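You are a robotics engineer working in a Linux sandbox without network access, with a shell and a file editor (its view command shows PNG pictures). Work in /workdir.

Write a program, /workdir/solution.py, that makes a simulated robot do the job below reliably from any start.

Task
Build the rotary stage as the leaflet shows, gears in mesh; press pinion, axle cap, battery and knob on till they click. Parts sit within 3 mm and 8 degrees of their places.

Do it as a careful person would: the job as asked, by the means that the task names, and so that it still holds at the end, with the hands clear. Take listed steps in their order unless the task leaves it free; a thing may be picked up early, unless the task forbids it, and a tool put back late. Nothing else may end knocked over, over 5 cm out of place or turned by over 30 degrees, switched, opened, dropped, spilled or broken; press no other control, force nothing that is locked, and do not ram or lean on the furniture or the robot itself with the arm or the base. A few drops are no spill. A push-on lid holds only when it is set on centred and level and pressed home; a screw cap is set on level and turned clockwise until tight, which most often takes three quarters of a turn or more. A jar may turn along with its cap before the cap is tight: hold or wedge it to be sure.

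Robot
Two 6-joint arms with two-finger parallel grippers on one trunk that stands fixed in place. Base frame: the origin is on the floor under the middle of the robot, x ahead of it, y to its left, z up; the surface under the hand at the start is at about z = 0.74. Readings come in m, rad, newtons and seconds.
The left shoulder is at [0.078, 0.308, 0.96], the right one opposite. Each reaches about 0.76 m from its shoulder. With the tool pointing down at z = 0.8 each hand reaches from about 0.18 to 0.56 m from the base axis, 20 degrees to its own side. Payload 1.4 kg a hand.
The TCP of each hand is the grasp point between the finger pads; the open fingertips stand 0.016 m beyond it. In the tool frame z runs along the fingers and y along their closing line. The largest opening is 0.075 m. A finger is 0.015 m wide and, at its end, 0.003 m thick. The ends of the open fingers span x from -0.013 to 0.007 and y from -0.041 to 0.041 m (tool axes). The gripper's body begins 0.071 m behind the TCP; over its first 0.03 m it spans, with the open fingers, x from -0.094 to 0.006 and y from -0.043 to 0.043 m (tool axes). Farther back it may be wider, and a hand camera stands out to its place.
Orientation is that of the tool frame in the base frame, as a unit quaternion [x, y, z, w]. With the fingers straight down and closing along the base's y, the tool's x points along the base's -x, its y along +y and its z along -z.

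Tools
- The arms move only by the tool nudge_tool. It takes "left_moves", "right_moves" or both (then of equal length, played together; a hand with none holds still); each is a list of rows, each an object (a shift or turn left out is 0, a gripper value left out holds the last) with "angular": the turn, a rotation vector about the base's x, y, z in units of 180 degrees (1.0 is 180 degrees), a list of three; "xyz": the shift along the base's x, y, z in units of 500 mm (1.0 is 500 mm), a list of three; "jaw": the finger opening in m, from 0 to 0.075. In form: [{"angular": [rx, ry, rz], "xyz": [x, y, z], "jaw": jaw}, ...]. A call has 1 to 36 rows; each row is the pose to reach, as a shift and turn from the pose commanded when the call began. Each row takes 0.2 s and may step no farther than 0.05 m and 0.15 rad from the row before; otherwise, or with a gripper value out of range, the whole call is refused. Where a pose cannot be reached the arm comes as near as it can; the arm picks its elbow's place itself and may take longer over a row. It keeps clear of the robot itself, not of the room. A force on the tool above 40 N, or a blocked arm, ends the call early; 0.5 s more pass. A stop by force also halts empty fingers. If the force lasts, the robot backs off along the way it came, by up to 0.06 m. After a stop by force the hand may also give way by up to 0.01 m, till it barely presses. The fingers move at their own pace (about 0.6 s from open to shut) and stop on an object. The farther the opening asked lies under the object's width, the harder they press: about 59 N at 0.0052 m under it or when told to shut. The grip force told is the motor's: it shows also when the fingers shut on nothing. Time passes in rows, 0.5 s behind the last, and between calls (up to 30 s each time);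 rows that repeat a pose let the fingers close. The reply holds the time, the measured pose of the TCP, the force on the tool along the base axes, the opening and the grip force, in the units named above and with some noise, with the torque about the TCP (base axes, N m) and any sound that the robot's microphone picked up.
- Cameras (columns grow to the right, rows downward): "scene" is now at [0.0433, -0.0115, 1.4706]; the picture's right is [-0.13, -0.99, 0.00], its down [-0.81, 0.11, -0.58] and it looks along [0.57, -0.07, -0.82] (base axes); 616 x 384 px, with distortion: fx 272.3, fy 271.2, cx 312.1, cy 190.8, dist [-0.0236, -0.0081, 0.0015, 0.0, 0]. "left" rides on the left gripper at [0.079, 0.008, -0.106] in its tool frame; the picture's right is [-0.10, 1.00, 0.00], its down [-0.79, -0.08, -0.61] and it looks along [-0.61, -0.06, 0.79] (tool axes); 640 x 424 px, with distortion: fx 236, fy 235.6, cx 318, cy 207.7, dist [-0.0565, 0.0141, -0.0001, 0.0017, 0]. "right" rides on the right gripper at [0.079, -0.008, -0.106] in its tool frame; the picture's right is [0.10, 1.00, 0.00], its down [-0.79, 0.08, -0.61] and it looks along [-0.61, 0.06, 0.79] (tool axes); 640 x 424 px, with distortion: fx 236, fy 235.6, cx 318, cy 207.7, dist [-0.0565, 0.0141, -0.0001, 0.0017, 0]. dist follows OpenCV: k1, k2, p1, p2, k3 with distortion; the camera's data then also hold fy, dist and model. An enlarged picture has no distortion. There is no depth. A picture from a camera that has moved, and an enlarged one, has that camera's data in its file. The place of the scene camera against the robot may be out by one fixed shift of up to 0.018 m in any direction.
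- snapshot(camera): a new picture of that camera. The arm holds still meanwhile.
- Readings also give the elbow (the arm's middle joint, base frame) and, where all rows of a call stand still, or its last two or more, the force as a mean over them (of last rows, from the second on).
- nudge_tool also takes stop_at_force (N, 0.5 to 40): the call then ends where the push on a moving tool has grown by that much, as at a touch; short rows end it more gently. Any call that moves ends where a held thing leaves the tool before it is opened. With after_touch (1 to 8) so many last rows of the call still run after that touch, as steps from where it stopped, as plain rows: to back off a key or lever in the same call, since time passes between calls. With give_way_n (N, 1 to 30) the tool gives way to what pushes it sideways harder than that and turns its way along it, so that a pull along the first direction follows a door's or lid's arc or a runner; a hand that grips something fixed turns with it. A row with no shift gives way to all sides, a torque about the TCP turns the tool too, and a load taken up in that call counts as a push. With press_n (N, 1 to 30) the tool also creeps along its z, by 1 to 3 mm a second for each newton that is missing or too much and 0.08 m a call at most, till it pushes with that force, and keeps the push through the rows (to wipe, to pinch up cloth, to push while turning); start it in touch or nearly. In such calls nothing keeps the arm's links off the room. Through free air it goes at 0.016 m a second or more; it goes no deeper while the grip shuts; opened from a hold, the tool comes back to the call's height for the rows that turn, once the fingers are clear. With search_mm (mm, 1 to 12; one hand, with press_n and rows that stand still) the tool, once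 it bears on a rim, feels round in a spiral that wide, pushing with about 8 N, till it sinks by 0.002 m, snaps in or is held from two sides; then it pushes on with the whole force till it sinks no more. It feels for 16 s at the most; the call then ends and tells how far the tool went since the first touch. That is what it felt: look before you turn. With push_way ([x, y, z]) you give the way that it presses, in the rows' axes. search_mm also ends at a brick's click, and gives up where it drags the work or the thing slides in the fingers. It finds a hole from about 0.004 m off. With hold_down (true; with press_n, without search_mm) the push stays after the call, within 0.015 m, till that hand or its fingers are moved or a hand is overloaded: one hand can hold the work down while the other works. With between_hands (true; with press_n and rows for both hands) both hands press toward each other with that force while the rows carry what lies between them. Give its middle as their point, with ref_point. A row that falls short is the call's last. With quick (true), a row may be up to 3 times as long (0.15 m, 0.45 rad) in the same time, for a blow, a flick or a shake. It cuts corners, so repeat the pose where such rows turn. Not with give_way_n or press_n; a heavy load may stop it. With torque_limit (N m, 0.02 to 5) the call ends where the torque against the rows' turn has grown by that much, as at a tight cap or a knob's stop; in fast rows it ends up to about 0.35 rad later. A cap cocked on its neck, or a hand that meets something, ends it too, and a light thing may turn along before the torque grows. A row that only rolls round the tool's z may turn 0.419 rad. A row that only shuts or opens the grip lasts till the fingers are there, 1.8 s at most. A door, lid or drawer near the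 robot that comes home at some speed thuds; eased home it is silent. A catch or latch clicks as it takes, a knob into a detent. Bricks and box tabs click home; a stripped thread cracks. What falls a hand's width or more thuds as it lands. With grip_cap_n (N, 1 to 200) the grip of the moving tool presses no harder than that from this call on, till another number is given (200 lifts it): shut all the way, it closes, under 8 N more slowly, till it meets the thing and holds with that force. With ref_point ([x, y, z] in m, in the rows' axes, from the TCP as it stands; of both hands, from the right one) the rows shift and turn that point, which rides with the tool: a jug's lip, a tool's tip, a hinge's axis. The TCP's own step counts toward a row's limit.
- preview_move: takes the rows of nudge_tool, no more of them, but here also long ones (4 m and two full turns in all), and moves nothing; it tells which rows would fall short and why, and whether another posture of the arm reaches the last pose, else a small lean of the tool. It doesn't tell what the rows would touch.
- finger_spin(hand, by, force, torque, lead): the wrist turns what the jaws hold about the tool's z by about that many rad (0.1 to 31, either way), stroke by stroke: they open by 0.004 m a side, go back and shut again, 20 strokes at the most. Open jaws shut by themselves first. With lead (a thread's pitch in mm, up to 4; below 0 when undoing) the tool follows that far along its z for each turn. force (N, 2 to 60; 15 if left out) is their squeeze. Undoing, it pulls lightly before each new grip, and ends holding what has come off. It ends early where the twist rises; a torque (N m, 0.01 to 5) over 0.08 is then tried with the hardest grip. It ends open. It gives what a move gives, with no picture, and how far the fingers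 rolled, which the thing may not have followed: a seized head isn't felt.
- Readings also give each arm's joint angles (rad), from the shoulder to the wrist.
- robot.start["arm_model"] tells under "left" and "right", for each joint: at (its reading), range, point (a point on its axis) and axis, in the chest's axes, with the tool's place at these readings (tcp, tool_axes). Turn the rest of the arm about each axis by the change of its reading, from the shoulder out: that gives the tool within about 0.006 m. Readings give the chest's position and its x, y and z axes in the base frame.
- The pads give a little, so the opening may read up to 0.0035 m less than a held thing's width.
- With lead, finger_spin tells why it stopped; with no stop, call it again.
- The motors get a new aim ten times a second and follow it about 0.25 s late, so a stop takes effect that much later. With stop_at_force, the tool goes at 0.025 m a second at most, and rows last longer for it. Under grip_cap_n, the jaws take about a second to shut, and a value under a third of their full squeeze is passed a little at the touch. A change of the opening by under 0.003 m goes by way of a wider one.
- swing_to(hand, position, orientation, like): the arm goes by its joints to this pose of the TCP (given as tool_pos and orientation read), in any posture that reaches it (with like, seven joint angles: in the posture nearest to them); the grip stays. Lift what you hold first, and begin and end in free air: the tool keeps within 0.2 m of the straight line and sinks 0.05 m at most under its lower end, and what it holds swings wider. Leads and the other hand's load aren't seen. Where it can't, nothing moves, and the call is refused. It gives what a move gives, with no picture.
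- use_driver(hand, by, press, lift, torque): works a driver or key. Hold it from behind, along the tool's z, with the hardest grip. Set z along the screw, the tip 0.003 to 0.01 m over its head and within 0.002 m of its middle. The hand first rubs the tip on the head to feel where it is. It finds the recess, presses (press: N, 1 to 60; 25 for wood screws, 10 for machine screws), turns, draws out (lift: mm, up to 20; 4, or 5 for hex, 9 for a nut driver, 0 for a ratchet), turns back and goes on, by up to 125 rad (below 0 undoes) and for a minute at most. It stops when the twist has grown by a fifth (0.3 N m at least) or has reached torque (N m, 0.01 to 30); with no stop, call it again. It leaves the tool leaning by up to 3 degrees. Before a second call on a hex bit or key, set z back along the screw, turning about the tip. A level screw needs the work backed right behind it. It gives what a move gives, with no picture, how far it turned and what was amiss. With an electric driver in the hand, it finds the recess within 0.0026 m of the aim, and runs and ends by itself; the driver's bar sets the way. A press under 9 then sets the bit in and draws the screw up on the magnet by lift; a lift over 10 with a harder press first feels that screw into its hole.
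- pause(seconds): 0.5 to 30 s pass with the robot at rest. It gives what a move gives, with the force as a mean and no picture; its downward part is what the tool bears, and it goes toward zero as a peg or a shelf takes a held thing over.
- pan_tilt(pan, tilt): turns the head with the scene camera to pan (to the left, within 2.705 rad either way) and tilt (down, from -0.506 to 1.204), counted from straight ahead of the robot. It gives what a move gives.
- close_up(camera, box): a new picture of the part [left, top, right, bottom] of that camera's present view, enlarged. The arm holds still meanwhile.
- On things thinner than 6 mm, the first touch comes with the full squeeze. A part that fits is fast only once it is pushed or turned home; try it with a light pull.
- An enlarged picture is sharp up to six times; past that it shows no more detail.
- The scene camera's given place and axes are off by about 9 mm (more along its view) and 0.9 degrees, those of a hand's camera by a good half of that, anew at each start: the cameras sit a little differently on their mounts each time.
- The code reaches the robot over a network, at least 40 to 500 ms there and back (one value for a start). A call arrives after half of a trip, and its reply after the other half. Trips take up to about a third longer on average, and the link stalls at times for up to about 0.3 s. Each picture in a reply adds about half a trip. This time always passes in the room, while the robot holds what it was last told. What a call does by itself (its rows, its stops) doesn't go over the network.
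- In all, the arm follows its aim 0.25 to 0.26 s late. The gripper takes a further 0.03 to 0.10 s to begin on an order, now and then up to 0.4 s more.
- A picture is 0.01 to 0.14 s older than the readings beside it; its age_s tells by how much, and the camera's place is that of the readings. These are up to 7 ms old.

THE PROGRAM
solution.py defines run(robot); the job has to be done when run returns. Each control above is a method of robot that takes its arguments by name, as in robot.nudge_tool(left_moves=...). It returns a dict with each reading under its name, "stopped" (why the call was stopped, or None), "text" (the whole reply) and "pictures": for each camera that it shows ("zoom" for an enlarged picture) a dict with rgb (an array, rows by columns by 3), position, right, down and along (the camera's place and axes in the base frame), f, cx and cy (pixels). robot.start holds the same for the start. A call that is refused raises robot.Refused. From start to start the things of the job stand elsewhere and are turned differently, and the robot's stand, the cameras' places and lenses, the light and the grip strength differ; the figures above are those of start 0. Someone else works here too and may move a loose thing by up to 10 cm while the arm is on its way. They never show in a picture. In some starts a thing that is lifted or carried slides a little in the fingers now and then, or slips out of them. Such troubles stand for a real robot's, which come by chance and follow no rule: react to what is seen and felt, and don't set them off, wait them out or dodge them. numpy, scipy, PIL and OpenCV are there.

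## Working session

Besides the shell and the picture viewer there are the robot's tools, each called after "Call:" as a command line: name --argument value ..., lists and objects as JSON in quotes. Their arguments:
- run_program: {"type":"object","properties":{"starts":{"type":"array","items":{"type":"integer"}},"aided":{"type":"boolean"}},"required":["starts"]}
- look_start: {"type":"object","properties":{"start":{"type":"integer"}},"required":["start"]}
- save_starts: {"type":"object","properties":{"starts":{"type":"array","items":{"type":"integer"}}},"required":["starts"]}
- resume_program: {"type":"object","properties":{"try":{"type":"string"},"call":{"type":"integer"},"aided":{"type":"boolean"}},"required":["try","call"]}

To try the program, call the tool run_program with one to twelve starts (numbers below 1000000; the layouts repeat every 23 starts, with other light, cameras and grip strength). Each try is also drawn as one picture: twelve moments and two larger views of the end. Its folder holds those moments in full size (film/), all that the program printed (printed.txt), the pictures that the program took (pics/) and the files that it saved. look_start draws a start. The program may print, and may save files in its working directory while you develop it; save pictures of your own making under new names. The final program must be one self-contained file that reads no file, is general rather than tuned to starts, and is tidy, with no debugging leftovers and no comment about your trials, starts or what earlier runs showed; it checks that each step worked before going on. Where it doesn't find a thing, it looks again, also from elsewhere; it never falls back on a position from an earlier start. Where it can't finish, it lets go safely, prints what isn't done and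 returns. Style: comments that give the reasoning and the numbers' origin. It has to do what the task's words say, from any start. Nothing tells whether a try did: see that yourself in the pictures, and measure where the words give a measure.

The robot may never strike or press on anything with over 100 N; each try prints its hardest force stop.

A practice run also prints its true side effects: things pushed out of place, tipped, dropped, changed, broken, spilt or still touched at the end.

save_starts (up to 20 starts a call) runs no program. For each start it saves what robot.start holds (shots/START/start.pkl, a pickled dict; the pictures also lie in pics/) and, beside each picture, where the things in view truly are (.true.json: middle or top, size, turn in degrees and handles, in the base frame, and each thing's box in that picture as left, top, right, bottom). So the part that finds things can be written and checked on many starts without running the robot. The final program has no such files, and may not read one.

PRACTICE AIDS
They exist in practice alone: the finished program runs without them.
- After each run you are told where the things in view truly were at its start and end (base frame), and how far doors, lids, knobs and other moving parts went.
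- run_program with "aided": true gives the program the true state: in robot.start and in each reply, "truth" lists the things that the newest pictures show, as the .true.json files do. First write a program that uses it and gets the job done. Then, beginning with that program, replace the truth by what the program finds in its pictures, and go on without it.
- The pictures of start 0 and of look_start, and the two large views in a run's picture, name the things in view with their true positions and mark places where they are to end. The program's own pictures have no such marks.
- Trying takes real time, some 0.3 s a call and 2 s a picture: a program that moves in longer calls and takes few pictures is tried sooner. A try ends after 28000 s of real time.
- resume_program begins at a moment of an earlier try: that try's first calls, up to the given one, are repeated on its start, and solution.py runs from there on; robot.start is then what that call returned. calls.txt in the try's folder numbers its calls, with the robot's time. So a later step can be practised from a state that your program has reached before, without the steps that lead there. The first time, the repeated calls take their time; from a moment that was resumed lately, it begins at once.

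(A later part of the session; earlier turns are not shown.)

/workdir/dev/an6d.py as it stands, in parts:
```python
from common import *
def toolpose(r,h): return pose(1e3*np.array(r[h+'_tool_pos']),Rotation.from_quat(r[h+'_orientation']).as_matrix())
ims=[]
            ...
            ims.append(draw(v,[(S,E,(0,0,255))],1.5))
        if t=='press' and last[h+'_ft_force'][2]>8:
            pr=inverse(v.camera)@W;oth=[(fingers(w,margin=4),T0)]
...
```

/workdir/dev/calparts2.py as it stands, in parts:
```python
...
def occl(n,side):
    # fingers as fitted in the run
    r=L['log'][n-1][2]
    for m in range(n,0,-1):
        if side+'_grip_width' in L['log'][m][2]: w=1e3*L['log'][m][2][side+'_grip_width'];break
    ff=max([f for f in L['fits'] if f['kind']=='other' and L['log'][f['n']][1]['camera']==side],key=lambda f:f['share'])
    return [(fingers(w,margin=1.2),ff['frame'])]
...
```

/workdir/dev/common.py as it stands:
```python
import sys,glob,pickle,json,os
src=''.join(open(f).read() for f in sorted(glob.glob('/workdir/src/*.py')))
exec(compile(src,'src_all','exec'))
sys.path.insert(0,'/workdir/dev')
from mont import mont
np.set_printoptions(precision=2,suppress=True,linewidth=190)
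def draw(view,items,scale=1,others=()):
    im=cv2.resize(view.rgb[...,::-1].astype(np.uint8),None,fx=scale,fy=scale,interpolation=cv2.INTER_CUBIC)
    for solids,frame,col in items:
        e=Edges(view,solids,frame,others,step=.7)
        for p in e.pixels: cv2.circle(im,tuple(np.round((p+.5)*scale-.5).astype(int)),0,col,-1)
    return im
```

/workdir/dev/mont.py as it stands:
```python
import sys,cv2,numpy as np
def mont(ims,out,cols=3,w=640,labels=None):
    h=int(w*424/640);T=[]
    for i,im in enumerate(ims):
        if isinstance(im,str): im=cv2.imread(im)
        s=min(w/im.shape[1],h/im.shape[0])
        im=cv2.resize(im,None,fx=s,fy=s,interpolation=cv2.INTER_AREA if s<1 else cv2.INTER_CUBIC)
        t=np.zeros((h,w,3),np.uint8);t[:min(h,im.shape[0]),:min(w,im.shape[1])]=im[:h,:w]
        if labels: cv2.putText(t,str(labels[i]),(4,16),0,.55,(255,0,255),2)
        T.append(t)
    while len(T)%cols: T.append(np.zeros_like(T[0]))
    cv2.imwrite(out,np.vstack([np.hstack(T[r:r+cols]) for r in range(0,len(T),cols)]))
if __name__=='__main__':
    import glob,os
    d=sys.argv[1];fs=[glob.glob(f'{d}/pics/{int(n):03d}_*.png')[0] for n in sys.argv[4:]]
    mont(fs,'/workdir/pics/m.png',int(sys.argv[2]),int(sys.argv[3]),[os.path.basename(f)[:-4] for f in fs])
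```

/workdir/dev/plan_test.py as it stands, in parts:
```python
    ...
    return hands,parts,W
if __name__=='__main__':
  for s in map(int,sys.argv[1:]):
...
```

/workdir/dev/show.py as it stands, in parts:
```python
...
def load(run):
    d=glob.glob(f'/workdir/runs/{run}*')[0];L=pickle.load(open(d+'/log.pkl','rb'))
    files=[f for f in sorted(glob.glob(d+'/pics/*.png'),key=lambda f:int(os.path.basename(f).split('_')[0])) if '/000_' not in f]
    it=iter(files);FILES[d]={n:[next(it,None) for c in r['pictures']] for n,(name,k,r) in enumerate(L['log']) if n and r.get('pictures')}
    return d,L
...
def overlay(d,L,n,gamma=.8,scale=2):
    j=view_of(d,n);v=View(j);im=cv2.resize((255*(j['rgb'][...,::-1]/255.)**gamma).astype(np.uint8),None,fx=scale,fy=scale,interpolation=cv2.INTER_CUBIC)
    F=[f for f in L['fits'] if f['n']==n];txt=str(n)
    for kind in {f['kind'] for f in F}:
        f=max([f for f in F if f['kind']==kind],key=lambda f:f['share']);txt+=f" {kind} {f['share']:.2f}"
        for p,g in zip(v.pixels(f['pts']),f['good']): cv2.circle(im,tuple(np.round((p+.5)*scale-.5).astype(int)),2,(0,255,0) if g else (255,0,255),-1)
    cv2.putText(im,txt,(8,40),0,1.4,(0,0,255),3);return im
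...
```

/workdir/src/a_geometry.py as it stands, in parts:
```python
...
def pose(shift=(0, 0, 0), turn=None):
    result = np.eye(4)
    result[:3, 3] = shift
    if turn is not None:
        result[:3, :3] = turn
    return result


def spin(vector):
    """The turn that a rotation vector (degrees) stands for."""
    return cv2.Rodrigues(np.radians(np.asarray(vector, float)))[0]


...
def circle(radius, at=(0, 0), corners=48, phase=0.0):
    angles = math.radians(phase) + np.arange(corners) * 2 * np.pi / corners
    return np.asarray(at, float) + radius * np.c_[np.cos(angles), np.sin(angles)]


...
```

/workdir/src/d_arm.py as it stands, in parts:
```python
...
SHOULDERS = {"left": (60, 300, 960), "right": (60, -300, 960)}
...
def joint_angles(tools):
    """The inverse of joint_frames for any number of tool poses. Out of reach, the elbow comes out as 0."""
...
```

Call:
run_program --starts '[55,57,59,60,62,63,64,65]' --aided true

```text
start 55: the program ran to its end; ended at 245 s after 123 calls; force stops 0; side effects: none; picture: runs/012_start55/film.png
truly, at the start (base frame, m): roller post middle [0.283, -0.113, 0.764], turned -118.0 degrees; roller post middle [0.338, 0.327, 0.764], turned -143.0 degrees; roller post middle [0.582, -0.201, 0.764], turned 73.0 degrees; brass bush middle [0.345, 0.257, 0.752], turned -150.0 degrees; gear motor middle [0.413, -0.216, 0.756], turned 98.0 degrees; yellow idler gear middle [0.346, -0.292, 0.745], turned 116.0 degrees; blue drive gear middle [0.64, -0.292, 0.752], turned 174.0 degrees; stage platter middle [0.529, 0.219, 0.759], turned -102.0 degrees; red pinion middle [0.517, -0.204, 0.749], turned 64.0 degrees; axle cap middle [0.382, 0.131, 0.746], turned -28.0 degrees; stage battery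 middle [0.327, -0.384, 0.752], turned -57.0 degrees; speed knob middle [0.462, -0.275, 0.748], turned 119.0 degrees; stage base middle [0.468, -0.055, 0.767], turned -90.0 degrees; platter rest middle [0.529, 0.219, 0.75], turned -112.0 degrees
truly, at the end (base frame, m): roller post middle [0.283, -0.113, 0.764], turned -118.0 degrees; roller post middle [0.338, 0.327, 0.764], turned -143.0 degrees; roller post middle [0.582, -0.201, 0.764], turned 73.0 degrees; brass bush middle [0.468, -0.055, 0.764], turned -121.0 degrees; gear motor middle [0.413, -0.216, 0.756], turned 98.0 degrees; yellow idler gear middle [0.346, -0.292, 0.745], turned 116.0 degrees; blue drive gear middle [0.64, -0.292, 0.752], turned 174.0 degrees; stage platter middle [0.529, 0.219, 0.759], turned -102.0 degrees; red pinion middle [0.517, -0.204, 0.749], turned 64.0 degrees; axle cap middle [0.382, 0.131, 0.746], turned -28.0 degrees; stage battery middle [0.327, -0.384, 0.752], turned -57.0 degrees; speed knob middle [0.462, -0.275, 0.748], turned 119.0 degrees; beech test block middle [0.363, -0.795, 0.757], turned -85.0 degrees; bouillon box middle [0.463, -0.795, 0.756], turned -96.0 degrees
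the right camera doesn't find the base; looking again
the right camera doesn't find the base; looking again
the right camera doesn't find the base; looking again
the right camera doesn't find the base; looking again
the right camera doesn't find the base; looking again
the right camera doesn't find the base; looking again
the right camera doesn't find the base; looking again
gave up on the motor. Not fitted: motor, pinion, idler, cap, gear, post, post, post, battery, knob, platter

start 57: the program ran to its end; ended at 676 s after 475 calls; force stops 0; side effects: none; picture: runs/012_start57/film.png
truly, at the start (base frame, m): roller post middle [0.496, 0.442, 0.764], turned -73.0 degrees; roller post middle [0.439, 0.219, 0.764], turned 170.0 degrees; roller post middle [0.373, 0.38, 0.764], turned -164.0 degrees; brass bush middle [0.376, -0.061, 0.752], turned -83.0 degrees; gear motor middle [0.432, -0.128, 0.756], turned 42.0 degrees; yellow idler gear middle [0.438, -0.356, 0.745], turned -19.0 degrees; blue drive gear middle [0.66, -0.15, 0.752], turned -95.0 degrees; stage platter middle [0.587, 0.28, 0.759], turned -95.0 degrees; red pinion middle [0.374, -0.19, 0.749], turned -100.0 degrees; axle cap middle [0.563, -0.173, 0.746], turned -74.0 degrees; stage battery middle [0.638, -0.239, 0.752], turned 163.0 degrees; speed knob middle [0.38, -0.269, 0.748], turned -33.0 degrees; stage base middle [0.518, 0.045, 0.767], turned -90.0 degrees; beech test block middle [0.413, -0.695, 0.757], turned -85.0 degrees; platter rest middle [0.587, 0.28, 0.75], turned -105.0 degrees; bouillon box middle [0.513, -0.695, 0.756], turned -96.0 degrees
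truly, at the end (base frame, m): roller post middle [0.588, 0.039, 0.776], turned -3.0 degrees; roller post middle [0.466, -0.002, 0.776], turned -141.0 degrees; roller post middle [0.495, 0.111, 0.776], turned -164.0 degrees; brass bush middle [0.518, 0.045, 0.764], turned 113.0 degrees; gear motor middle [0.515, -0.017, 0.768], turned 90.0 degrees; yellow idler gear middle [0.545, -0.002, 0.781], turned 90.0 degrees; blue drive gear middle [0.518, 0.045, 0.788], turned -105.0 degrees; stage platter middle [0.517, 0.045, 0.799], turned -90.0 degrees; red pinion middle [0.515, -0.017, 0.785], turned 18.0 degrees; axle cap middle [0.545, -0.002, 0.792], turned 16.0 degrees; stage battery middle [0.444, 0.073, 0.764], turned -90.0 degrees; speed knob middle [0.439, -0.034, 0.767], turned 107.0 degrees; beech test block middle [0.413, -0.695, 0.757], turned -85.0 degrees; bouillon box middle [0.513, -0.695, 0.756], turned -96.0 degrees
the left arm falls short of the motor; looking again
The rotary stage is built.

start 59: the program ran to its end; ended at 703 s after 486 calls; force stops 0; side effects: none; picture: runs/012_start59/film.png
truly, at the start (base frame, m): roller post middle [0.264, 0.052, 0.764], turned 78.0 degrees; roller post middle [0.307, -0.02, 0.764], turned -12.0 degrees; brass bush middle [0.482, 0.24, 0.752], turned -106.0 degrees; gear motor middle [0.245, 0.157, 0.756], turned 160.0 degrees; yellow idler gear middle [0.491, -0.031, 0.745], turned 166.0 degrees; blue drive gear middle [0.586, -0.185, 0.752], turned 115.0 degrees; stage platter middle [0.291, 0.325, 0.759], turned -35.0 degrees; red pinion middle [0.7, -0.069, 0.749], turned 36.0 degrees; axle cap middle [0.383, -0.051, 0.746], turned 69.0 degrees; stage battery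 middle [0.566, 0.02, 0.752], turned -83.0 degrees; speed knob middle [0.553, -0.058, 0.748], turned 19.0 degrees; stage base middle [0.405, 0.115, 0.767], turned -45.0 degrees; platter rest middle [0.291, 0.325, 0.75], turned -45.0 degrees; rotary stage leaflet middle [0.587, 0.409, 0.873], turned -38.0 degrees
truly, at the end (base frame, m): roller post middle [0.459, 0.161, 0.776], turned 158.0 degrees; roller post middle [0.401, 0.046, 0.776], turned -13.0 degrees; roller post middle [0.342, 0.145, 0.776], turned -130.0 degrees; brass bush middle [0.405, 0.115, 0.764], turned -109.0 degrees; gear motor middle [0.448, 0.069, 0.768], turned -45.0 degrees; yellow idler gear middle [0.458, 0.101, 0.781], turned -105.0 degrees; blue drive gear middle [0.405, 0.116, 0.788], turned 165.0 degrees; stage platter middle [0.406, 0.116, 0.799], turned -45.0 degrees; red pinion middle [0.448, 0.069, 0.785], turned 26.0 degrees; axle cap middle [0.457, 0.101, 0.792], turned 69.0 degrees; stage battery middle [0.333, 0.083, 0.764], turned -45.0 degrees; speed knob middle [0.405, 0.004, 0.767], turned 67.0 degrees; platter rest middle [0.291, 0.325, 0.75], turned -44.0 degrees; rotary stage leaflet middle [0.587, 0.409, 0.873], turned -38.0 degrees
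the pinion is not in the fingers as it should be; looking again
The rotary stage is built.

start 60: the program ran to its end; ended at 737 s after 441 calls; force stops 0; side effects: none; picture: runs/012_start60/film.png
truly, at the start (base frame, m): roller post middle [0.322, 0.37, 0.764], turned -105.0 degrees; roller post middle [0.397, 0.504, 0.764], turned -53.0 degrees; roller post middle [0.293, 0.207, 0.764], turned 1.0 degrees; brass bush middle [0.603, 0.189, 0.752], turned 155.0 degrees; gear motor middle [0.358, -0.283, 0.756], turned -90.0 degrees; yellow idler gear middle [0.705, -0.252, 0.745], turned 30.0 degrees; blue drive gear middle [0.523, -0.093, 0.752], turned 145.0 degrees; stage platter middle [0.443, 0.359, 0.759], turned -95.0 degrees; red pinion middle [0.563, -0.214, 0.749], turned -8.0 degrees; axle cap middle [0.51, -0.218, 0.746], turned 46.0 degrees; stage battery middle [0.348, -0.144, 0.752], turned -175.0 degrees; speed knob middle [0.401, -0.043, 0.748], turned 91.0 degrees; beech test block middle [0.363, -0.645, 0.757], turned -85.0 degrees; platter rest middle [0.443, 0.359, 0.75], turned -105.0 degrees; stage base middle [0.468, 0.095, 0.767], turned -90.0 degrees; bouillon box middle [0.463, -0.645, 0.756], turned -96.0 degrees
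truly, at the end (base frame, m): roller post middle [0.444, 0.161, 0.776], turned -105.0 degrees; roller post middle [0.538, 0.089, 0.776], turned -53.0 degrees; roller post middle [0.416, 0.048, 0.776], turned 1.0 degrees; brass bush middle [0.468, 0.095, 0.764], turned 68.0 degrees; gear motor middle [0.466, 0.033, 0.768], turned -90.0 degrees; yellow idler gear middle [0.496, 0.048, 0.781], turned 60.0 degrees; blue drive gear middle [0.468, 0.095, 0.788], turned -118.0 degrees; stage platter middle [0.468, 0.096, 0.799], turned -90.0 degrees; red pinion middle [0.466, 0.033, 0.785], turned 54.0 degrees; axle cap middle [0.495, 0.048, 0.792], turned 136.0 degrees; stage battery middle [0.394, 0.123, 0.764], turned -90.0 degrees; speed knob middle [0.389, 0.016, 0.767], turned 92.0 degrees; beech test block middle [0.363, -0.645, 0.757], turned -85.0 degrees; bouillon box middle [0.463, -0.645, 0.756], turned -96.0 degrees; platter rest middle [0.443, 0.358, 0.75], turned -105.0 degrees
truly, parts that move: brown carton left bottom flap turns from 90 (shut) to 0 (open) degrees: 0 at the start, 0 to 0 on the way, 0 at the end
no hand can grip the idler; looking again
the battery is not to be seen; looking again
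The rotary stage is built.

start 62: the program ran to its end; ended at 607 s after 469 calls; force stops 0; side effects: none; picture: runs/012_start62/film.png
truly, at the start (base frame, m): roller post middle [0.362, 0.188, 0.764], turned -1.0 degrees; roller post middle [0.371, 0.259, 0.764], turned -26.0 degrees; roller post middle [0.449, 0.51, 0.764], turned -85.0 degrees; brass bush middle [0.478, 0.435, 0.752], turned -91.0 degrees; gear motor middle [0.531, -0.011, 0.756], turned -73.0 degrees; yellow idler gear middle [0.669, 0.114, 0.745], turned -23.0 degrees; blue drive gear middle [0.63, -0.026, 0.752], turned -174.0 degrees; stage platter middle [0.607, 0.369, 0.759], turned -83.0 degrees; red pinion middle [0.444, -0.174, 0.749], turned -97.0 degrees; axle cap middle [0.391, -0.15, 0.746], turned 135.0 degrees; stage battery middle [0.451, -0.029, 0.752], turned 126.0 degrees; speed knob middle [0.589, -0.172, 0.748], turned -104.0 degrees; beech test block middle [0.413, -0.595, 0.757], turned -85.0 degrees; stage base middle [0.518, 0.145, 0.767], turned -90.0 degrees; bouillon box middle [0.513, -0.595, 0.756], turned -96.0 degrees; platter rest middle [0.607, 0.369, 0.75], turned -93.0 degrees
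truly, at the end (base frame, m): roller post middle [0.494, 0.211, 0.776], turned -1.0 degrees; roller post middle [0.466, 0.098, 0.776], turned -26.0 degrees; roller post middle [0.588, 0.139, 0.776], turned -35.0 degrees; brass bush middle [0.518, 0.145, 0.764], turned -32.0 degrees; gear motor middle [0.516, 0.083, 0.768], turned -90.0 degrees; yellow idler gear middle [0.545, 0.099, 0.781], turned 27.0 degrees; blue drive gear middle [0.518, 0.146, 0.788], turned -163.0 degrees; stage platter middle [0.519, 0.146, 0.799], turned -90.0 degrees; red pinion middle [0.516, 0.083, 0.785], turned 18.0 degrees; axle cap middle [0.545, 0.098, 0.792], turned 135.0 degrees; stage battery middle [0.444, 0.173, 0.764], turned 90.0 degrees; speed knob middle [0.439, 0.066, 0.767], turned -84.0 degrees; beech test block middle [0.413, -0.595, 0.757], turned -85.0 degrees; bouillon box middle [0.513, -0.595, 0.756], turned -96.0 degrees; brown carton left bottom flap middle [0.423, -0.795, 0.748], turned to 0.0 degrees (shut 90.0, open 0.0); brown carton front bottom flap middle [0.419, -0.83, 0.742], turned to 0.0 degrees (shut 90.0, open 0.0)
truly, parts that move: brown carton left bottom flap turns from 90 (shut) to 0 (open) degrees: 0 at the start, 0 to 0 on the way, 0 at the end; brown carton front bottom flap turns from 90 (shut) to 0 (open) degrees: 0 at the start, 0 to 0 on the way, 0 at the end
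no hand can grip the idler; looking again
the left arm falls short of the idler; looking again
the left camera doesn't show the idler where it was; looking again
the left camera doesn't show the idler where it was; looking again
The rotary stage is built.

start 63: the program ran to its end; ended at 792 s after 457 calls; force stops 0; side effects: none; picture: runs/012_start63/film.png
truly, at the start (base frame, m): roller post middle [0.365, 0.332, 0.764], turned 106.0 degrees; roller post middle [0.615, 0.071, 0.764], turned -88.0 degrees; roller post middle [0.36, 0.204, 0.764], turned 99.0 degrees; brass bush middle [0.595, 0.123, 0.752], turned 168.0 degrees; gear motor middle [0.318, -0.121, 0.756], turned -55.0 degrees; yellow idler gear middle [0.635, -0.032, 0.745], turned 93.0 degrees; blue drive gear middle [0.605, -0.242, 0.752], turned 84.0 degrees; stage platter middle [0.553, 0.258, 0.759], turned -75.0 degrees; red pinion middle [0.502, -0.192, 0.749], turned 176.0 degrees; axle cap middle [0.342, 0.137, 0.746], turned 47.0 degrees; stage battery middle [0.403, -0.358, 0.752], turned -30.0 degrees; speed knob middle [0.452, -0.274, 0.748], turned 128.0 degrees; platter rest middle [0.553, 0.258, 0.75], turned -85.0 degrees; stage base middle [0.468, -0.005, 0.767], turned -90.0 degrees; beech test block middle [0.363, -0.745, 0.757], turned -85.0 degrees; bouillon box middle [0.463, -0.745, 0.756], turned -96.0 degrees
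truly, at the end (base frame, m): roller post middle [0.538, -0.011, 0.776], turned 175.0 degrees; roller post middle [0.416, -0.052, 0.776], turned -119.0 degrees; roller post middle [0.444, 0.061, 0.776], turned 99.0 degrees; brass bush middle [0.468, -0.005, 0.764], turned 98.0 degrees; gear motor middle [0.466, -0.068, 0.768], turned 90.0 degrees; yellow idler gear middle [0.495, -0.052, 0.781], turned 59.0 degrees; blue drive gear middle [0.468, -0.005, 0.788], turned 75.0 degrees; stage platter middle [0.469, -0.005, 0.799], turned -90.0 degrees; red pinion middle [0.466, -0.068, 0.785], turned -162.0 degrees; axle cap middle [0.495, -0.052, 0.792], turned 17.0 degrees; stage battery middle [0.394, 0.023, 0.764], turned 90.0 degrees; speed knob middle [0.389, -0.084, 0.767], turned -90.0 degrees; beech test block middle [0.363, -0.745, 0.757], turned -85.0 degrees; bouillon box middle [0.463, -0.745, 0.756], turned -96.0 degrees
The rotary stage is built.

start 64: the program ran to its end; ended at 1109 s after 801 calls; force stops 3, the hardest at 40 N; side effects: none; picture: runs/012_start64/film.png
truly, at the start (base frame, m): roller post middle [0.475, 0.123, 0.764], turned -78.0 degrees; roller post middle [0.46, 0.049, 0.764], turned 103.0 degrees; roller post middle [0.47, -0.065, 0.764], turned 112.0 degrees; brass bush middle [0.483, 0.195, 0.752], turned -76.0 degrees; gear motor middle [0.572, -0.361, 0.756], turned -82.0 degrees; yellow idler gear middle [0.726, -0.358, 0.745], turned 172.0 degrees; blue drive gear middle [0.721, -0.223, 0.752], turned -180.0 degrees; stage platter middle [0.673, 0.17, 0.759], turned -80.0 degrees; red pinion middle [0.645, -0.413, 0.749], turned -140.0 degrees; axle cap middle [0.525, -0.264, 0.746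], turned -165.0 degrees; stage battery middle [0.5, -0.343, 0.752], turned 12.0 degrees; speed knob middle [0.464, -0.235, 0.748], turned 26.0 degrees; stage base middle [0.618, -0.055, 0.767], turned -90.0 degrees; platter rest middle [0.673, 0.17, 0.75], turned -90.0 degrees
truly, at the end (base frame, m): roller post middle [0.688, -0.061, 0.776], turned -28.0 degrees; roller post middle [0.594, 0.011, 0.776], turned 163.0 degrees; roller post middle [0.565, -0.102, 0.776], turned -167.0 degrees; brass bush middle [0.618, -0.055, 0.764], turned -16.0 degrees; gear motor middle [0.616, -0.117, 0.768], turned -90.0 degrees; yellow idler gear middle [0.646, -0.102, 0.781], turned -180.0 degrees; blue drive gear middle [0.618, -0.055, 0.788], turned 165.0 degrees; stage platter middle [0.673, 0.17, 0.759], turned -80.0 degrees; red pinion middle [0.616, -0.117, 0.785], turned -90.0 degrees; axle cap middle [0.645, -0.102, 0.792], turned -74.0 degrees; stage battery middle [0.486, -0.167, 0.752], turned 92.0 degrees; speed knob middle [0.464, -0.235, 0.748], turned 26.0 degrees; beech test block middle [0.513, -0.795, 0.757], turned -85.0 degrees
neither hand is sure to reach the bush; looking again
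the right camera doesn't find the base; looking again
the right arm was stopped on its way: stopped in row 10 (right hand): the held thing left the tool; the commanded pose is now the measured one; looking again
the battery doesn't go into its seat; looking again
the right camera doesn't show the battery where it was; looking again
the battery is not in the fingers as it should be; looking again
the battery doesn't go into its seat; looking again
the right arm was stopped on its way: stopped in row 11 (right hand): the held thing left the tool; the commanded pose is now the measured one; looking again
n)
  File "solution.py", line 599, in picture
    return self.enlarge(camera, (low + high) / 2, np.max((high - low) * (0.5, 0.78)))
           ~~~~~~~~~~~~^^^^^^^^^^^^^^^^^^^^^^^^^^^^^^^^^^^^^^^^^^^^^^^^^^^^^^^^^^^^^^
  File "solution.py", line 591, in enlarge
    return View(self.robot.close_up(camera=camera, box=box)["pictures"]["zoom"])
                ~~~~~~~~~~~~~~~~~~~^^^^^^^^^^^^^^^^^^^^^^^^
  File "solution.py", line 1584, in call
    if DEV['n']>DEV.get('cap',800): raise RuntimeError('call cap')
                                    ^^^^^^^^^^^^^^^^^^^^^^^^^^^^^^
RuntimeError: call cap

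start 65: the program ran to its end; ended at 289 s after 188 calls; force stops 0; side effects: none; picture: runs/012_start65/film.png
truly, at the start (base frame, m): roller post middle [0.342, 0.198, 0.764], turned 107.0 degrees; roller post middle [0.629, 0.024, 0.764], turned 162.0 degrees; roller post middle [0.421, -0.202, 0.764], turned 39.0 degrees; brass bush middle [0.362, 0.098, 0.752], turned 127.0 degrees; gear motor middle [0.472, -0.309, 0.756], turned -6.0 degrees; yellow idler gear middle [0.354, -0.302, 0.745], turned 51.0 degrees; blue drive gear middle [0.588, -0.36, 0.752], turned 133.0 degrees; stage platter middle [0.512, 0.169, 0.759], turned -90.0 degrees; red pinion middle [0.376, -0.404, 0.749], turned -1.0 degrees; axle cap middle [0.339, -0.097, 0.746], turned 173.0 degrees; stage battery middle [0.581, -0.242, 0.752], turned 106.0 degrees; speed knob middle [0.657, -0.119, 0.748], turned -129.0 degrees; platter rest middle [0.512, 0.169, 0.75], turned -100.0 degrees; stage base middle [0.468, -0.055, 0.767], turned -90.0 degrees
truly, at the end (base frame, m): roller post middle [0.342, 0.198, 0.764], turned 107.0 degrees; roller post middle [0.629, 0.024, 0.764], turned 162.0 degrees; roller post middle [0.421, -0.202, 0.764], turned 39.0 degrees; brass bush middle [0.468, -0.055, 0.764], turned 6.0 degrees; gear motor middle [0.466, -0.118, 0.768], turned -90.0 degrees; yellow idler gear middle [0.354, -0.302, 0.745], turned 51.0 degrees; blue drive gear middle [0.588, -0.36, 0.752], turned 133.0 degrees; stage platter middle [0.512, 0.169, 0.759], turned -90.0 degrees; red pinion middle [0.466, -0.118, 0.785], turned 54.0 degrees; axle cap middle [0.339, -0.097, 0.746], turned 173.0 degrees; stage battery middle [0.581, -0.242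, 0.752], turned 106.0 degrees; speed knob middle [0.657, -0.119, 0.748], turned -129.0 degrees; beech test block middle [0.363, -0.795, 0.757], turned -85.0 degrees; bouillon box middle [0.463, -0.795, 0.756], turned -96.0 degrees
no hand can grip the idler; looking again
no hand can grip the idler; looking again
no hand can grip the idler; looking again
no hand can grip the idler; looking again
no hand can grip the idler; looking again
no hand can grip the idler; looking again
no hand can grip the idler; looking again
gave up on the idler. Not fitted: idler, cap, gear, post, post, post, battery, knob, platter
```

```bash
cd /workdir; awk -F'[][]' '($2>=40 && $2<=75)' runs/012_start55/notes.txt | cut -c1-200; echo ======65; awk -F'[][]' '($2>=120 && $2<=150)' runs/012_start65/notes.txt | cut -c1-200; grep survey runs/012_start65/notes.txt; echo =====60;  grep -B6 -A6 TROUBLE runs/012_start60/notes.txt | cut -c1-200
```

```text
[40]   at [ 0.6  0.7 -0.5] turn [-0.  -0.2  0. ] F [-1.5  1.6  5.9] w 16.4 
[40]       truth-est [-0.6 -0.7  0.5] tilt 0 yaw -31.0
[44]   inspect bush 0.95 126.0 [ 0.6  0.6 -0.8] [-0.8 -0.1 -0. ]
[44]       truth-est [0. 0. 0.] tilt 0 yaw -31.0
[55] TROUBLE the right camera doesn't find the base 
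[66] TROUBLE the right camera doesn't find the base 
======65
[120]   at [0.7 0.1 6.6] turn [ 0.2  0.3 -0.1] F [-0.7  0.1  1.3] w 13.4 
[120]       truth-est [-0.2  0.1 -1.6] tilt 0 yaw 143.0
[121]    !! nudge_tool heard: snap
[122]   at [0.3 0.  0.9] turn [ 0.3  0.3 -0.1] F [0.1 0.  9.4] w 13.4 heard: snap
[122]       truth-est [ 0.1  0.2 -0.9] tilt 0 yaw 143.0
[126]   inspect pinion 0.91 287.0 [ 0.5 -0.1  0.5] [0.2 0.2 0.1]
[126]       truth-est [0.5 0.2 0. ] tilt 0 yaw 144.0
[135]   locate idler 0.98 moved [ 0.7 -3.8 -3. ] yaw 6.4
[135] TROUBLE no hand can grip the idler 
[144]   locate idler 0.99 moved [-6.6 -3.7 -2.5] yaw 6.5
[144] TROUBLE no hand can grip the idler 
[8]   survey platter [-224.9   43.9    8.5] yaw 0 lean 0
[8]   survey gear [305.4 120.7 -12.1] yaw -2 lean 0
[8]   survey battery [187.7 115.  -12.4] yaw 16 lean 1
[8]   survey idler [ 248.1 -113.7  -12. ] yaw 6 lean 0
[8]   survey pinion [350.4 -91.9 -12.3] yaw -12 lean 0
[8]   survey post [-253.6 -125.8  -12.3] yaw 0 lean 0
[8]   survey post [147.7 -46.5 -12.4] yaw 0 lean 0
[8]   survey post [-79.7 162.5 -12.4] yaw 0 lean 0
[8]   survey knob [ 63.7 190.  -12.1] yaw 0 lean 0
[8]   survey bush [-154.  -105.   -12.4] yaw 0 lean 1
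[8]   survey cap [  41.7 -128.3  -12.2] yaw 0 lean 0
[8]   survey motor [254.2   4.3 -11.8] yaw 84 lean 0
=====60
[115]    !! nudge_tool heard: snap
[115]   press [0.  0.2 2.5] heard: snap
[118]   inspect pinion 0.93 285.0 [-0.4  0.3  0.3] [0.2 0.4 0.3]
[118]       truth-est [-0.5  0.2  0. ] tilt 0 yaw 144.0
[125]   not found: battery
[128]   locate idler 0.99 moved [ 5.2 -4.2 -1. ] yaw -15.3
[128] TROUBLE no hand can grip the idler 
[135]   not found: battery
[138]   locate idler 1.00 moved [ 6.5 -3.6 -0.6] yaw -15.5
[138] idler right tilt 42 cost 2.5 goal [46.9 27.1 23.8] angles [  6.3  72.5  34.1  31.8 -13.2 -21.9]
[140]   locate idler 0.98 moved [ 0.6 -0.5 -0.1] yaw -15.6
[140]   miss [  1.2  -1.1 -13. ] push 1.6
[142]   locate idler 0.98 moved [-0.5  0.  -0.1] yaw -15.5
--
[336]       truth-est [-0.5  0.2  0. ] tilt 0 yaw 144.0
[336]   inspect idler 0.91 252.0 [-0.   0.8  0.8] [-0.4  0.5  0. ]
[336]       truth-est [0.1 0.9 0.2] tilt 0 yaw 150.0
[336]   inspect post 0.82 82.0 [ 0.1  0.4 -0.4] [-0.4  0.6  0. ]
[336]       truth-est [0.2 0.  0. ] tilt 0 yaw 91.0
[343]   not found: battery
[343] TROUBLE the battery is not to be seen 
[348]   survey battery [ 240.  -119.2  -12.7] yaw 95 lean 1
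[350]   locate battery 1.00 moved [-0.4 -1.6  1.4] yaw 94.9
[350] battery right tilt 20 cost 0.2 goal [-28. -74.   0.] angles [ 29.2  22.1 117.6  20.2  -7.  -28.5]
[352]   locate battery 0.98 moved [ 0.1  0.4 -0.4] yaw 94.8
[352]   miss [ -0.6   0.1 -16.7] push 1.9
[354]   locate battery 0.98 moved [-0.4  0.  -0.2] yaw 94.9
```

```bash
cd /workdir; echo ==57; grep -B12 -A4 TROUBLE runs/012_start57/notes.txt | cut -c1-240; echo ==59; grep -B12 -A12 TROUBLE runs/012_start59/notes.txt | cut -c1-200; echo ==62;  awk -F'[][]' '($2>=122 && $2<=200)' runs/012_start62/notes.txt | cut -c1-240; cd dev; python3 show.py 012_start55 3 600 52 53 55 66
```

```text
==57
[54]   inspect bush 0.99 126.0 [ 0.2 -0.8 -1.5] [ 0.7 -0.   0. ]
[54]       truth-est [0. 0. 0.] tilt 0 yaw -157.0
[64]   locate motor 0.82 moved [0.2 0.  0.1] yaw -47.6
[64] motor left tilt 27 cost 0.3 goal [62.5 -2.2  0. ] angles [-49.3  59.6  50.8  38.8  -1.4   4.4]
[66]   locate motor 0.94 moved [-0.4  0.2  0.5] yaw -48.1
[66]   miss [ -0.    0.7 -20.7] push 1.9
[68]   locate motor 0.93 moved [ 1.1  0.6 -0.3] yaw -48.1
[68]   miss [ 2.  -0.3 -1.3] push 1.0
[70]   locate motor 0.91 moved [ 0.7 -2.2 -0. ] yaw -48.2
[70]   miss [-0.9 -2.8  0.3] push 0.1
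[72]   locate motor 0.89 moved [0.7 0.9 1.2] yaw -48.2
[72]   miss [2.7 1.6 5.1] push -2.5
[73] TROUBLE the left arm falls short of the motor 
[88] right taught [ 0.3  2.1  1.5 -1.5 -0.5  0.3  2.6  0.9  2.2  0.   0.2  0.1  0.1  0.   0.  -0.5 -0.3 -0.1] mount [  5.7  -2.9 -14.5]
[90]   locate motor 0.81 moved [ 4.9 -3.2  2.3] yaw -47.6
[90] motor right tilt 27 cost 0.3 goal [62.5 -2.2  0. ] angles [ 31.   37.8  89.9  42.6 -27.2 -78.8]
[92]   locate motor 0.87 moved [-0.4 -1.2  1.4] yaw -48.2
==59
[99] right taught [ 4.7 -2.9 -4.9 -1.   1.6  0.5 -1.6 -0.2  1.6  0.   0.2  0.1  0.   0.   0.  -0.3 -0.4 -0. ] mount [-1.9  5.   1.9]
[101]   locate pinion 0.90 moved [  2.  -13.2  -2.9] yaw 16.1
[101] pinion right tilt 50 cost 2.0 goal [62.5 -2.2 24. ] angles [20.3 73.8 35.2 19.3 -2.4 -3.8]
[103]   locate pinion 0.88 moved [-0.6 -2.1  0.4] yaw 16.1
[103]   miss [ 0.1 -3.8 -9.7] push 0.8
[105]   locate pinion 0.83 moved [-1.2 -0.4  0.3] yaw 16.0
[105]   miss [-1.8 -2.1 -0.7] push 2.3
[107]   locate pinion 0.82 moved [-0.6 -0.5  0.6] yaw 17.8
[107]   miss [-1.4 -2.2  1.2] push -0.3
[109]   locate pinion 0.85 moved [-0.5 -2.3  0.5] yaw 20.2
[109]   miss [-0.6 -2.8  1.6] push -0.1
[111]   gripped 20.8 55.0
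[111] TROUBLE the pinion is not in the fingers as it should be 
[122]   locate pinion 0.93 moved [  2.2 -13.1  -2.7] yaw -10.8
[122] pinion right tilt 50 cost 3.2 goal [62.5 -2.2 24. ] angles [ 22.1  72.8  37.   19.3 -10.5 -10.8]
[124]   locate pinion 0.90 moved [-3.6 -1.3  0.5] yaw -10.7
[124]   miss [ -4.4  -2.1 -10.7] push 1.8
[126]   locate pinion 0.88 moved [-0.5 -0.6  0.2] yaw -10.7
[126]   miss [-0.7 -2.7  0.3] push 1.4
[128]   locate pinion 0.86 moved [-0.6 -0.2  0.9] yaw -11.6
[128]   miss [-1.1 -2.3  1. ] push -0.7
[130]   locate pinion 0.89 moved [-2.2 -2.5  0.2] yaw -14.8
[130]   miss [-1.3 -0.8  0.1] push -0.9
[131]   gripped 13.4 42.6
[134]   load 0.88 slid [-1.1  0.3  1.7] turn [ 3.5 -0.5  3.8]
==62
[130]   locate idler 0.98 moved [4.3 4.4 2.5] yaw -8.4
[130] idler left tilt 42 cost 7.7 goal [46.9 27.1 23.8] angles [-13.   82.8  13.8  48.1 -17.2 -17.6]
[132]   locate idler 0.97 moved [-0.3  2.4 -0.5] yaw -8.3
[132]   miss [ -0.1   3.1 -10.7] push -0.1
[134]   locate idler 0.95 moved [ 1.4  4.2 -0.5] yaw -8.3
[134]   miss [ 2.3  3.8 -1.6] push 0.5
[135]    !! nudge_tool left hand out of reach, approached as far as the arm can: row 1 (row 1: the arm is stretched; short by 0.003 m and 0.0 rad)
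[136]   locate idler 0.95 moved [-0.7 -2.6 -6. ] yaw -8.3
[136]   miss [ 2.   3.2 -2.4] push -1.8
[137]    !! nudge_tool left hand out of reach, approached as far as the arm can: row 1 (row 1: the arm is stretched; short by 0.007 m and 0.0 rad)
[138]   locate idler 0.94 moved [2.  6.3 7.2] yaw -8.4
[138]   miss [2.6 6.2 1.6] push -0.5
[139]    !! nudge_tool left hand out of reach, approached as far as the arm can: row 1 (row 1: the arm is stretched; short by 0.006 m and 0.0 rad)
[139] TROUBLE the left arm falls short of the idler left hand out of reach, approached as far as the arm can: row 1 (row 1: the arm is stretched; short by 0.006 m and 0.0 rad)
[149]   locate idler 0.97 moved [3.7 4.2 2.5] yaw -8.3
[149] idler left tilt 42 cost 9.5 goal [46.9 27.1 23.8] angles [-13.   82.5  14.4  47.7 -17.2 -17.6]
[151]   locate idler 0.23 moved [ 1.9 -5.7 -1.3] yaw -8.4
[151] TROUBLE the left camera doesn't show the idler where it was 
[161]   locate idler 0.98 moved [3.8 4.6 2.5] yaw -8.3
[161] idler left tilt 42 cost 11.7 goal [46.9 27.1 23.8] angles [-13.   82.9  13.7  48.1 -17.2 -17.6]
[163]   locate idler 0.12 moved [ 6.4  4.  -9.4] yaw -13.2
[163] TROUBLE the left camera doesn't show the idler where it was 
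[173]   locate idler 0.98 moved [3.5 5.3 3.4] yaw -8.3
[173] idler left tilt 46 cost 14.6 goal [46.9 27.1 23.8] angles [-12.4  76.2  29.4  35.2 -18.8 -16.8]
[175]   locate idler 0.97 moved [-0.9 -2.5 -0.6] yaw -8.3
[175]   miss [ -0.2  -0.9 -11.9] push 1.6
[177]   locate idler 0.95 moved [-0.5 -0.8 -0.6] yaw -8.2
[177]   miss [-0.6 -0.6 -0.3] push 0.9
[178]   gripped 39.8 50.2
[179]   mate off -0.6
[181]   load 0.90 slid [-0.5 -0.  -0.7] turn [ 0.1 -0.5 -0.4]
[182]   at [ 0.3  0.3 42.8] turn [ 0.2 -0.2 -0.1] F [-4.5  3.7  0.1] w 39.8 
[182]       truth-est [-0.2 -0.4 -0.6] tilt 0 yaw 120.0
[184]   at [ 0.8  1.2 26.7] turn [-0.1 -0.  -0.1] F [-2.1  0.8  1.5] w 39.8 
[184]       truth-est [ 0.2 -0.3 -0.5] tilt 0 yaw 120.0
[186]   at [ 0.4  0.6 20.9] turn [ 0.1 -0.1 -0.1] F [-1.   0.9  1.6] w 39.8 
[186]       truth-est [-0.4  0.3 -0.7] tilt 0 yaw 120.0
[188]   at [ 0.6  5.3 19. ] turn [0.9 0.1 0.4] F [-1.   0.1  4.4] w 39.8 
[188]       truth-est [-0.5 -0.4 -0.8] tilt 0 yaw 121.0
[190]   at [ 0.5  5.5 19.1] turn [ 2.1 -0.2  0.6] F [ 3.2 -2.1  2.6] w 39.8 
[190]       truth-est [-0.4  0.4 -1.9] tilt 2 yaw 121.0
[192]   at [-0.  -1.8 18.9] turn [ 1.9 -0.2  0.4] F [-2.4  1.5  3.5] w 39.8 
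[192]       truth-est [ 0.1 -0.3 -1.7] tilt 1 yaw 121.0
[194]   at [-0.1 -0.5 15.9] turn [ 1.6 -0.2  0.3] F [ 2.3 -1.1  0. ] w 39.8 
[194]       truth-est [ 0.1  0.4 -1.7] tilt 1 yaw 121.0
[196]   at [-0.1 -0.4 14.8] turn [ 1.7 -0.3  0.3] F [ 1.8 -0.1  1.5] w 39.8 
[196]       truth-est [ 0.1  0.3 -1.6] tilt 1 yaw 121.0
[198]   at [-0.1  0.5  1. ] turn [ 2.2 -0.1  0.5] F [-1.8  0.9  7.1] w 39.8 
[198]       truth-est [ 0.1 -0.6 -1.8] tilt 2 yaw 121.0Traceback (most recent call last):
  File "/workdir/dev/show.py", line 19, in <module>
    d,L=load(sys.argv[1]);mont([overlay(d,L,int(n)) for n in sys.argv[4:]],'/workdir/pics/m.png',int(sys.argv[2]),int(sys.argv[3]))
                                ~~~~~~~^^^^^^^^^^^^
  File "/workdir/dev/show.py", line 12, in overlay
    j=view_of(d,n);v=View(j);im=cv2.resize((255*(j['rgb'][...,::-1]/255.)**gamma).astype(np.uint8),None,fx=scale,fy=scale,interpolation=cv2.INTER_CUBIC)
  File "/workdir/dev/show.py", line 10, in view_of
    f=FILES[d][n][0];j=json.load(open(f[:-4]+'.json'));j['rgb']=cv2.imread(f)[...,::-1].copy();return j
      ~~~~~~~~^^^
KeyError: 52
```

```bash
cd /workdir; grep -h taught runs/012*/notes.txt | cut -c1-200; cd dev; cat > t3.py <<'E'
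from show import *
ims=[]
d,L=load('012_start55');print([(n,L['log'][n][0]) for n in range(45,68)])
for n in (54,55): ims.append(overlay(d,L,n))
d,L=load('012_start57');print([(n,L['log'][n][0]) for n in range(78,90)])
for n in [n for n in range(79,89) if L['log'][n][0]=='close_up'][-4:]: ims.append(overlay(d,L,n))
mont(ims,'/workdir/pics/m.png',3,600)
E
python3 t3.py
```

```text
[16] left taught [ 4.3 -1.8  1.7 -0.3 -0.5  0.3  2.2  1.2  2.9  0.   0.2  0.1  0.1  0.   0.  -0.3 -0.4 -0. ] mount [-2.1 -0.1 -1.1]
[16] left taught [ 0.5 14.5  1.  -1.7 -0.3 -0.3  3.2  2.5 -2.   0.   0.2  0.1  0.1  0.   0.  -0.1 -0.2 -0. ] mount [-1. -0. -1.]
[88] right taught [ 0.3  2.1  1.5 -1.5 -0.5  0.3  2.6  0.9  2.2  0.   0.2  0.1  0.1  0.   0.  -0.5 -0.3 -0.1] mount [  5.7  -2.9 -14.5]
[15] left taught [ 13.3   6.7 -15.3  -1.2   2.2   0.9  -0.6   1.9  -1.4   0.   -0.3   0.1  -0.1   0.    0.   -0.   -0.4   0.1] mount [ 4.  -3.5 -0.3]
[99] right taught [ 4.7 -2.9 -4.9 -1.   1.6  0.5 -1.6 -0.2  1.6  0.   0.2  0.1  0.   0.   0.  -0.3 -0.4 -0. ] mount [-1.9  5.   1.9]
[16] left taught [21.2 20.4 -2.6 -1.8  0.9 -0.1  0.6  4.2 -4.3  0.  -0.1  0.2  0.1  0.   0.   0.  -0.3  0. ] mount [-6.9 -2.8  3.5]
[61] right taught [12.3 13.6 -0.4 -0.6  0.5 -0.   0.8 -1.3  6.1  0.   0.2  0.   0.1  0.   0.  -0.5 -0.6 -0.1] mount [-2.   2.3 -5.3]
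[16] left taught [-4.  -0.7  4.4 -0.1 -2.  -0.9 -1.7  1.  -1.5  0.   0.1  0.1  0.   0.   0.   0.2 -0.1 -0.1] mount [-6.5  2.5  4. ]
[85] right taught [-9.8 14.8  8.9 -0.1 -0.7 -1.9  2.8 -1.   1.4  0.   0.2 -0.1  0.   0.   0.  -0.2 -0.3 -0. ] mount [ 2.2 -0.5 -5.6]
[16] left taught [ -2.  -24.7  -8.5   0.2   0.5   0.5  -3.8   0.2   3.8   0.    0.1   0.1   0.1   0.    0.   -0.2  -0.8  -0.1] mount [-7.8  3.   9.4]
[98] right taught [  9.5 -29.1 -10.4   0.3  -0.   -0.1  -4.6   0.5   0.9   0.    0.2   0.1   0.1   0.    0.   -0.   -0.5  -0.1] mount [-0.4 -0.4 -0. ]
[16] right taught [  0.4 -11.2   2.3  -0.5  -1.6   1.4   3.1   0.6  -2.2   0.    0.    0.2   0.1   0.    0.   -0.3  -0.4  -0. ] mount [ 1.8  4.9 -2.8]
[28] left taught [ -1.5 -19.7   3.2  -0.5  -1.6  -0.    1.8   0.5  -0.3   0.    0.2   0.1   0.1   0.    0.   -0.2  -0.6  -0. ] mount [ 3.1  5.7 -4. ]
[16] right taught [ 4.2  1.1 -1.7  0.2 -1.5  0.3  0.7 -0.9  2.   0.  -0.   0.2  0.1  0.   0.  -0.4 -0.4 -0.1] mount [-2.1 -0.  -7.1]
[(45, 'nudge_tool'), (46, 'nudge_tool'), (47, 'close_up'), (48, 'close_up'), (49, 'close_up'), (50, 'close_up'), (51, 'close_up'), (52, 'nudge_tool'), (53, 'nudge_tool'), (54, 'close_up'), (55, 'close_up'), (56, 'nudge_tool'), (57, 'nudge_tool'), (58, 'close_up'), (59, 'close_up'), (60, 'close_up'), (61, 'close_up'), (62, 'close_up'), (63, 'nudge_tool'), (64, 'nudge_tool'), (65, 'close_up'), (66, 'close_up'), (67, 'nudge_tool')]
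[(78, 'close_up'), (79, 'close_up'), (80, 'close_up'), (81, 'nudge_tool'), (82, 'nudge_tool'), (83, 'close_up'), (84, 'close_up'), (85, 'nudge_tool'), (86, 'close_up'), (87, 'nudge_tool'), (88, 'close_up'), (89, 'nudge_tool')]
```

View /workdir/pics/m.png

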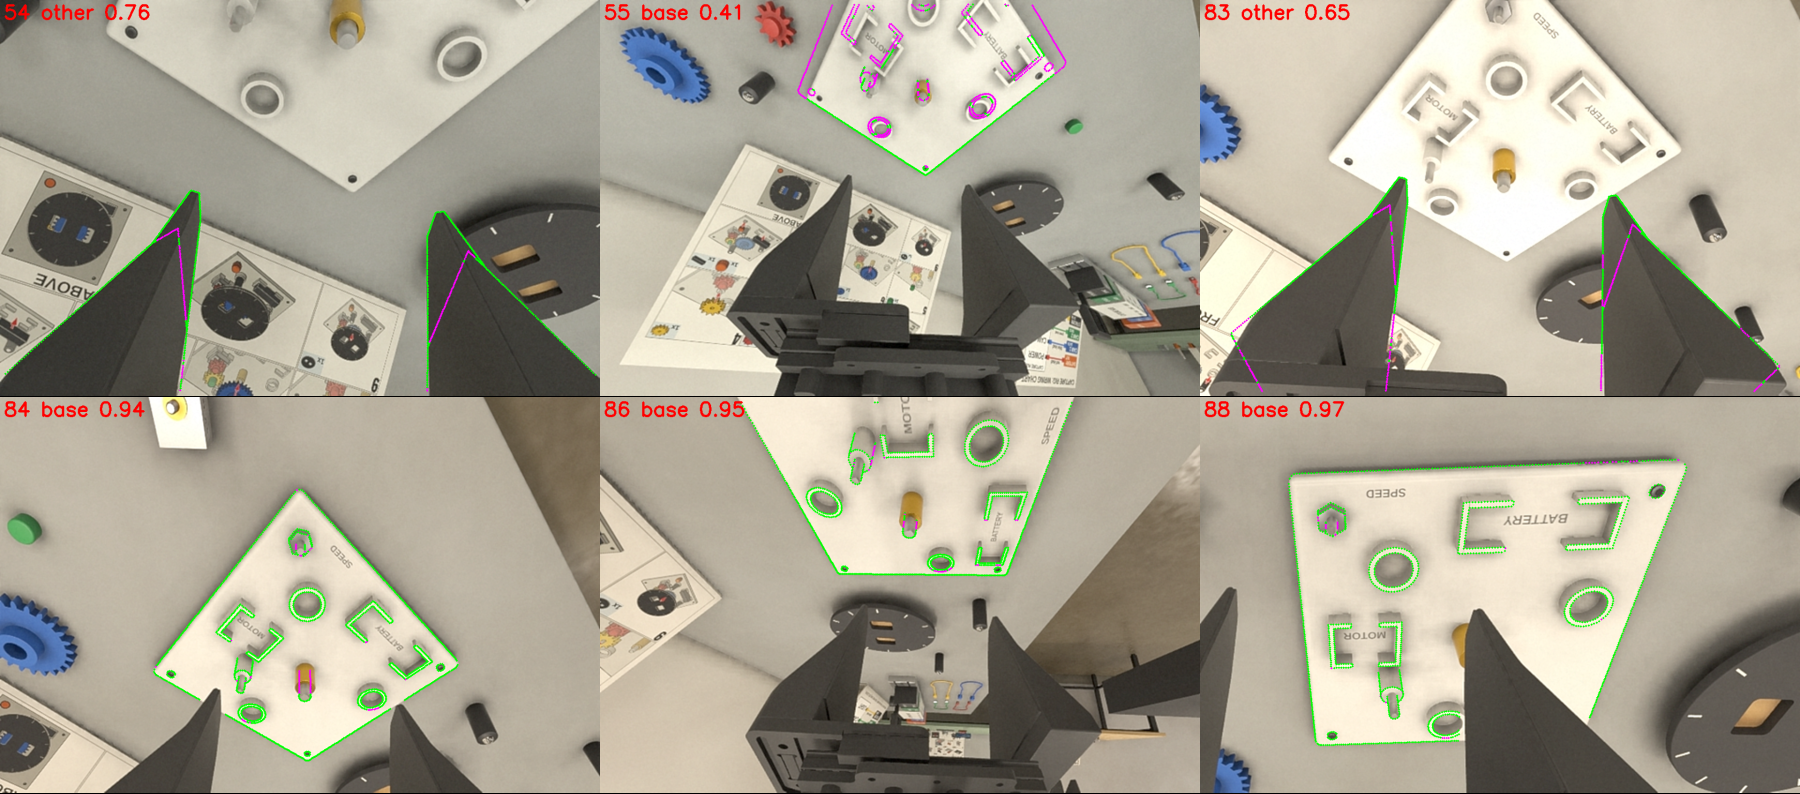

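```bash
cd /workdir/dev; cat > fric.py <<'E'
from common import *
import matplotlib; matplotlib.use('Agg'); import matplotlib.pyplot as plt
def rd(r,s): return pose(1000*np.array(r[s+'_tool_pos']),Rotation.from_quat(r[s+'_orientation']).as_matrix())
def ang(T,s): return joint_angles(pose(np.negative(SHOULDERS[s]))@T)
def series(run,s):
    L=pickle.load(open(f'/workdir/runs/{run}/log.pkl','rb'))['log']
    cmd=rd(L[0][2],s);out=[];ok=True;prev=cmd
    for n,(name,k,r) in enumerate(L):
        if name!='nudge_tool' or s+'_moves' not in k: continue
        path=[ang(pose(cmd[:3,3]+500*np.array(row['xyz']),spin(180*np.array(row['angular']))@cmd[:3,:3]),s) for row in k[s+'_moves']]
        q0=ang(cmd,s);row=k[s+'_moves'][-1]
        cmd=pose(cmd[:3,3]+500*np.array(row['xyz']),spin(180*np.array(row['angular']))@cmd[:3,:3])
        now=rd(r,s)
        if r['stopped']:
            if 'measured one' in r['stopped']: cmd=now
            else: break
        if any('out of reach' in key for key in r): break
        out.append(dict(n=n,path=np.array([q0]+path),q=ang(now,s),F=r[s+'_ft_force'],w=r[s+'_grip_width']))
    return out
if __name__=='__main__':
    fig,ax=plt.subplots(4,6,figsize=(20,11))
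    for i,(run,s) in enumerate((('012_start63','right'),('012_start63','left'),('012_start60','right'),('012_start57','left'))):
        S=series(run,s);print(run,s,len(S))
        for j in range(6):
            x=np.array([np.clip(e['path'][-1,j]-e['path'][max(0,len(e['path'])-5),j],-4,4) for e in S]);y=np.array([e['path'][-1,j]-e['q'][j] for e in S])
            ax[i,j].scatter(x,y,s=8,c=[e['F'][2]>3 for e in S],cmap='bwr');ax[i,j].set_title(f'{run[4:]} {s} j{j+1}');ax[i,j].grid()
    plt.tight_layout();plt.savefig('/workdir/pics/m.png',dpi=80)
E
python3 fric.py
```

```text
Traceback (most recent call last):
  File "/workdir/dev/fric.py", line 2, in <module>
    import matplotlib; matplotlib.use('Agg'); import matplotlib.pyplot as plt
    ^^^^^^^^^^^^^^^^^
ModuleNotFoundError: No module named 'matplotlib'
```

```bash
cd /workdir/dev; cat > plot.py <<'E'
import cv2,numpy as np
def panel(x,y,title,c=None,w=300,h=230,xl=None,yl=None):
    im=np.full((h,w,3),255,np.uint8);x=np.asarray(x,float);y=np.asarray(y,float)
    xl=xl or (x.min()-1e-3,x.max()+1e-3);yl=yl or (y.min()-1e-3,y.max()+1e-3)
    X=lambda v:int(10+(w-20)*(v-xl[0])/(xl[1]-xl[0]));Y=lambda v:int(h-10-(h-30)*(v-yl[0])/(yl[1]-yl[0]))
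    cv2.line(im,(X(0),20),(X(0),h),(200,200,200));cv2.line(im,(0,Y(0)),(w,Y(0)),(200,200,200))
    for i,(a,b) in enumerate(zip(x,y)): cv2.circle(im,(X(a),Y(b)),2,(0,0,255) if c is not None and c[i] else (160,60,0),-1)
    cv2.putText(im,f'{title} y {yl[0]:.2f}..{yl[1]:.2f}',(3,13),0,.42,(0,0,0));cv2.rectangle(im,(0,0),(w-1,h-1),(0,0,0));return im
def grid(rows,f='/workdir/pics/m.png'): cv2.imwrite(f,np.vstack([np.hstack(r) for r in rows]))
E
python3 - <<'E'
s=open('fric.py').read()
s=s.replace("import matplotlib; matplotlib.use('Agg'); import matplotlib.pyplot as plt","from plot import *")
s=s.replace("fig,ax=plt.subplots(4,6,figsize=(20,11))","R=[]").replace("S=series(run,s);","S=series(run,s);R.append([]);")
s=s.replace("ax[i,j].scatter(x,y,s=8,c=[e['F'][2]>3 for e in S],cmap='bwr');ax[i,j].set_title(f'{run[4:]} {s} j{j+1}');ax[i,j].grid()","R[-1].append(panel(x,y,f'{run[9:]} {s} j{j+1}',[e['F'][2]>3 for e in S]))")
s=s.replace("plt.tight_layout();plt.savefig('/workdir/pics/m.png',dpi=80)","grid(R)")
open('fric.py','w').write(s)
E
python3 fric.py
```

```text
012_start63 right 17
012_start63 left 64
012_start60 right 54
012_start57 left 106
```

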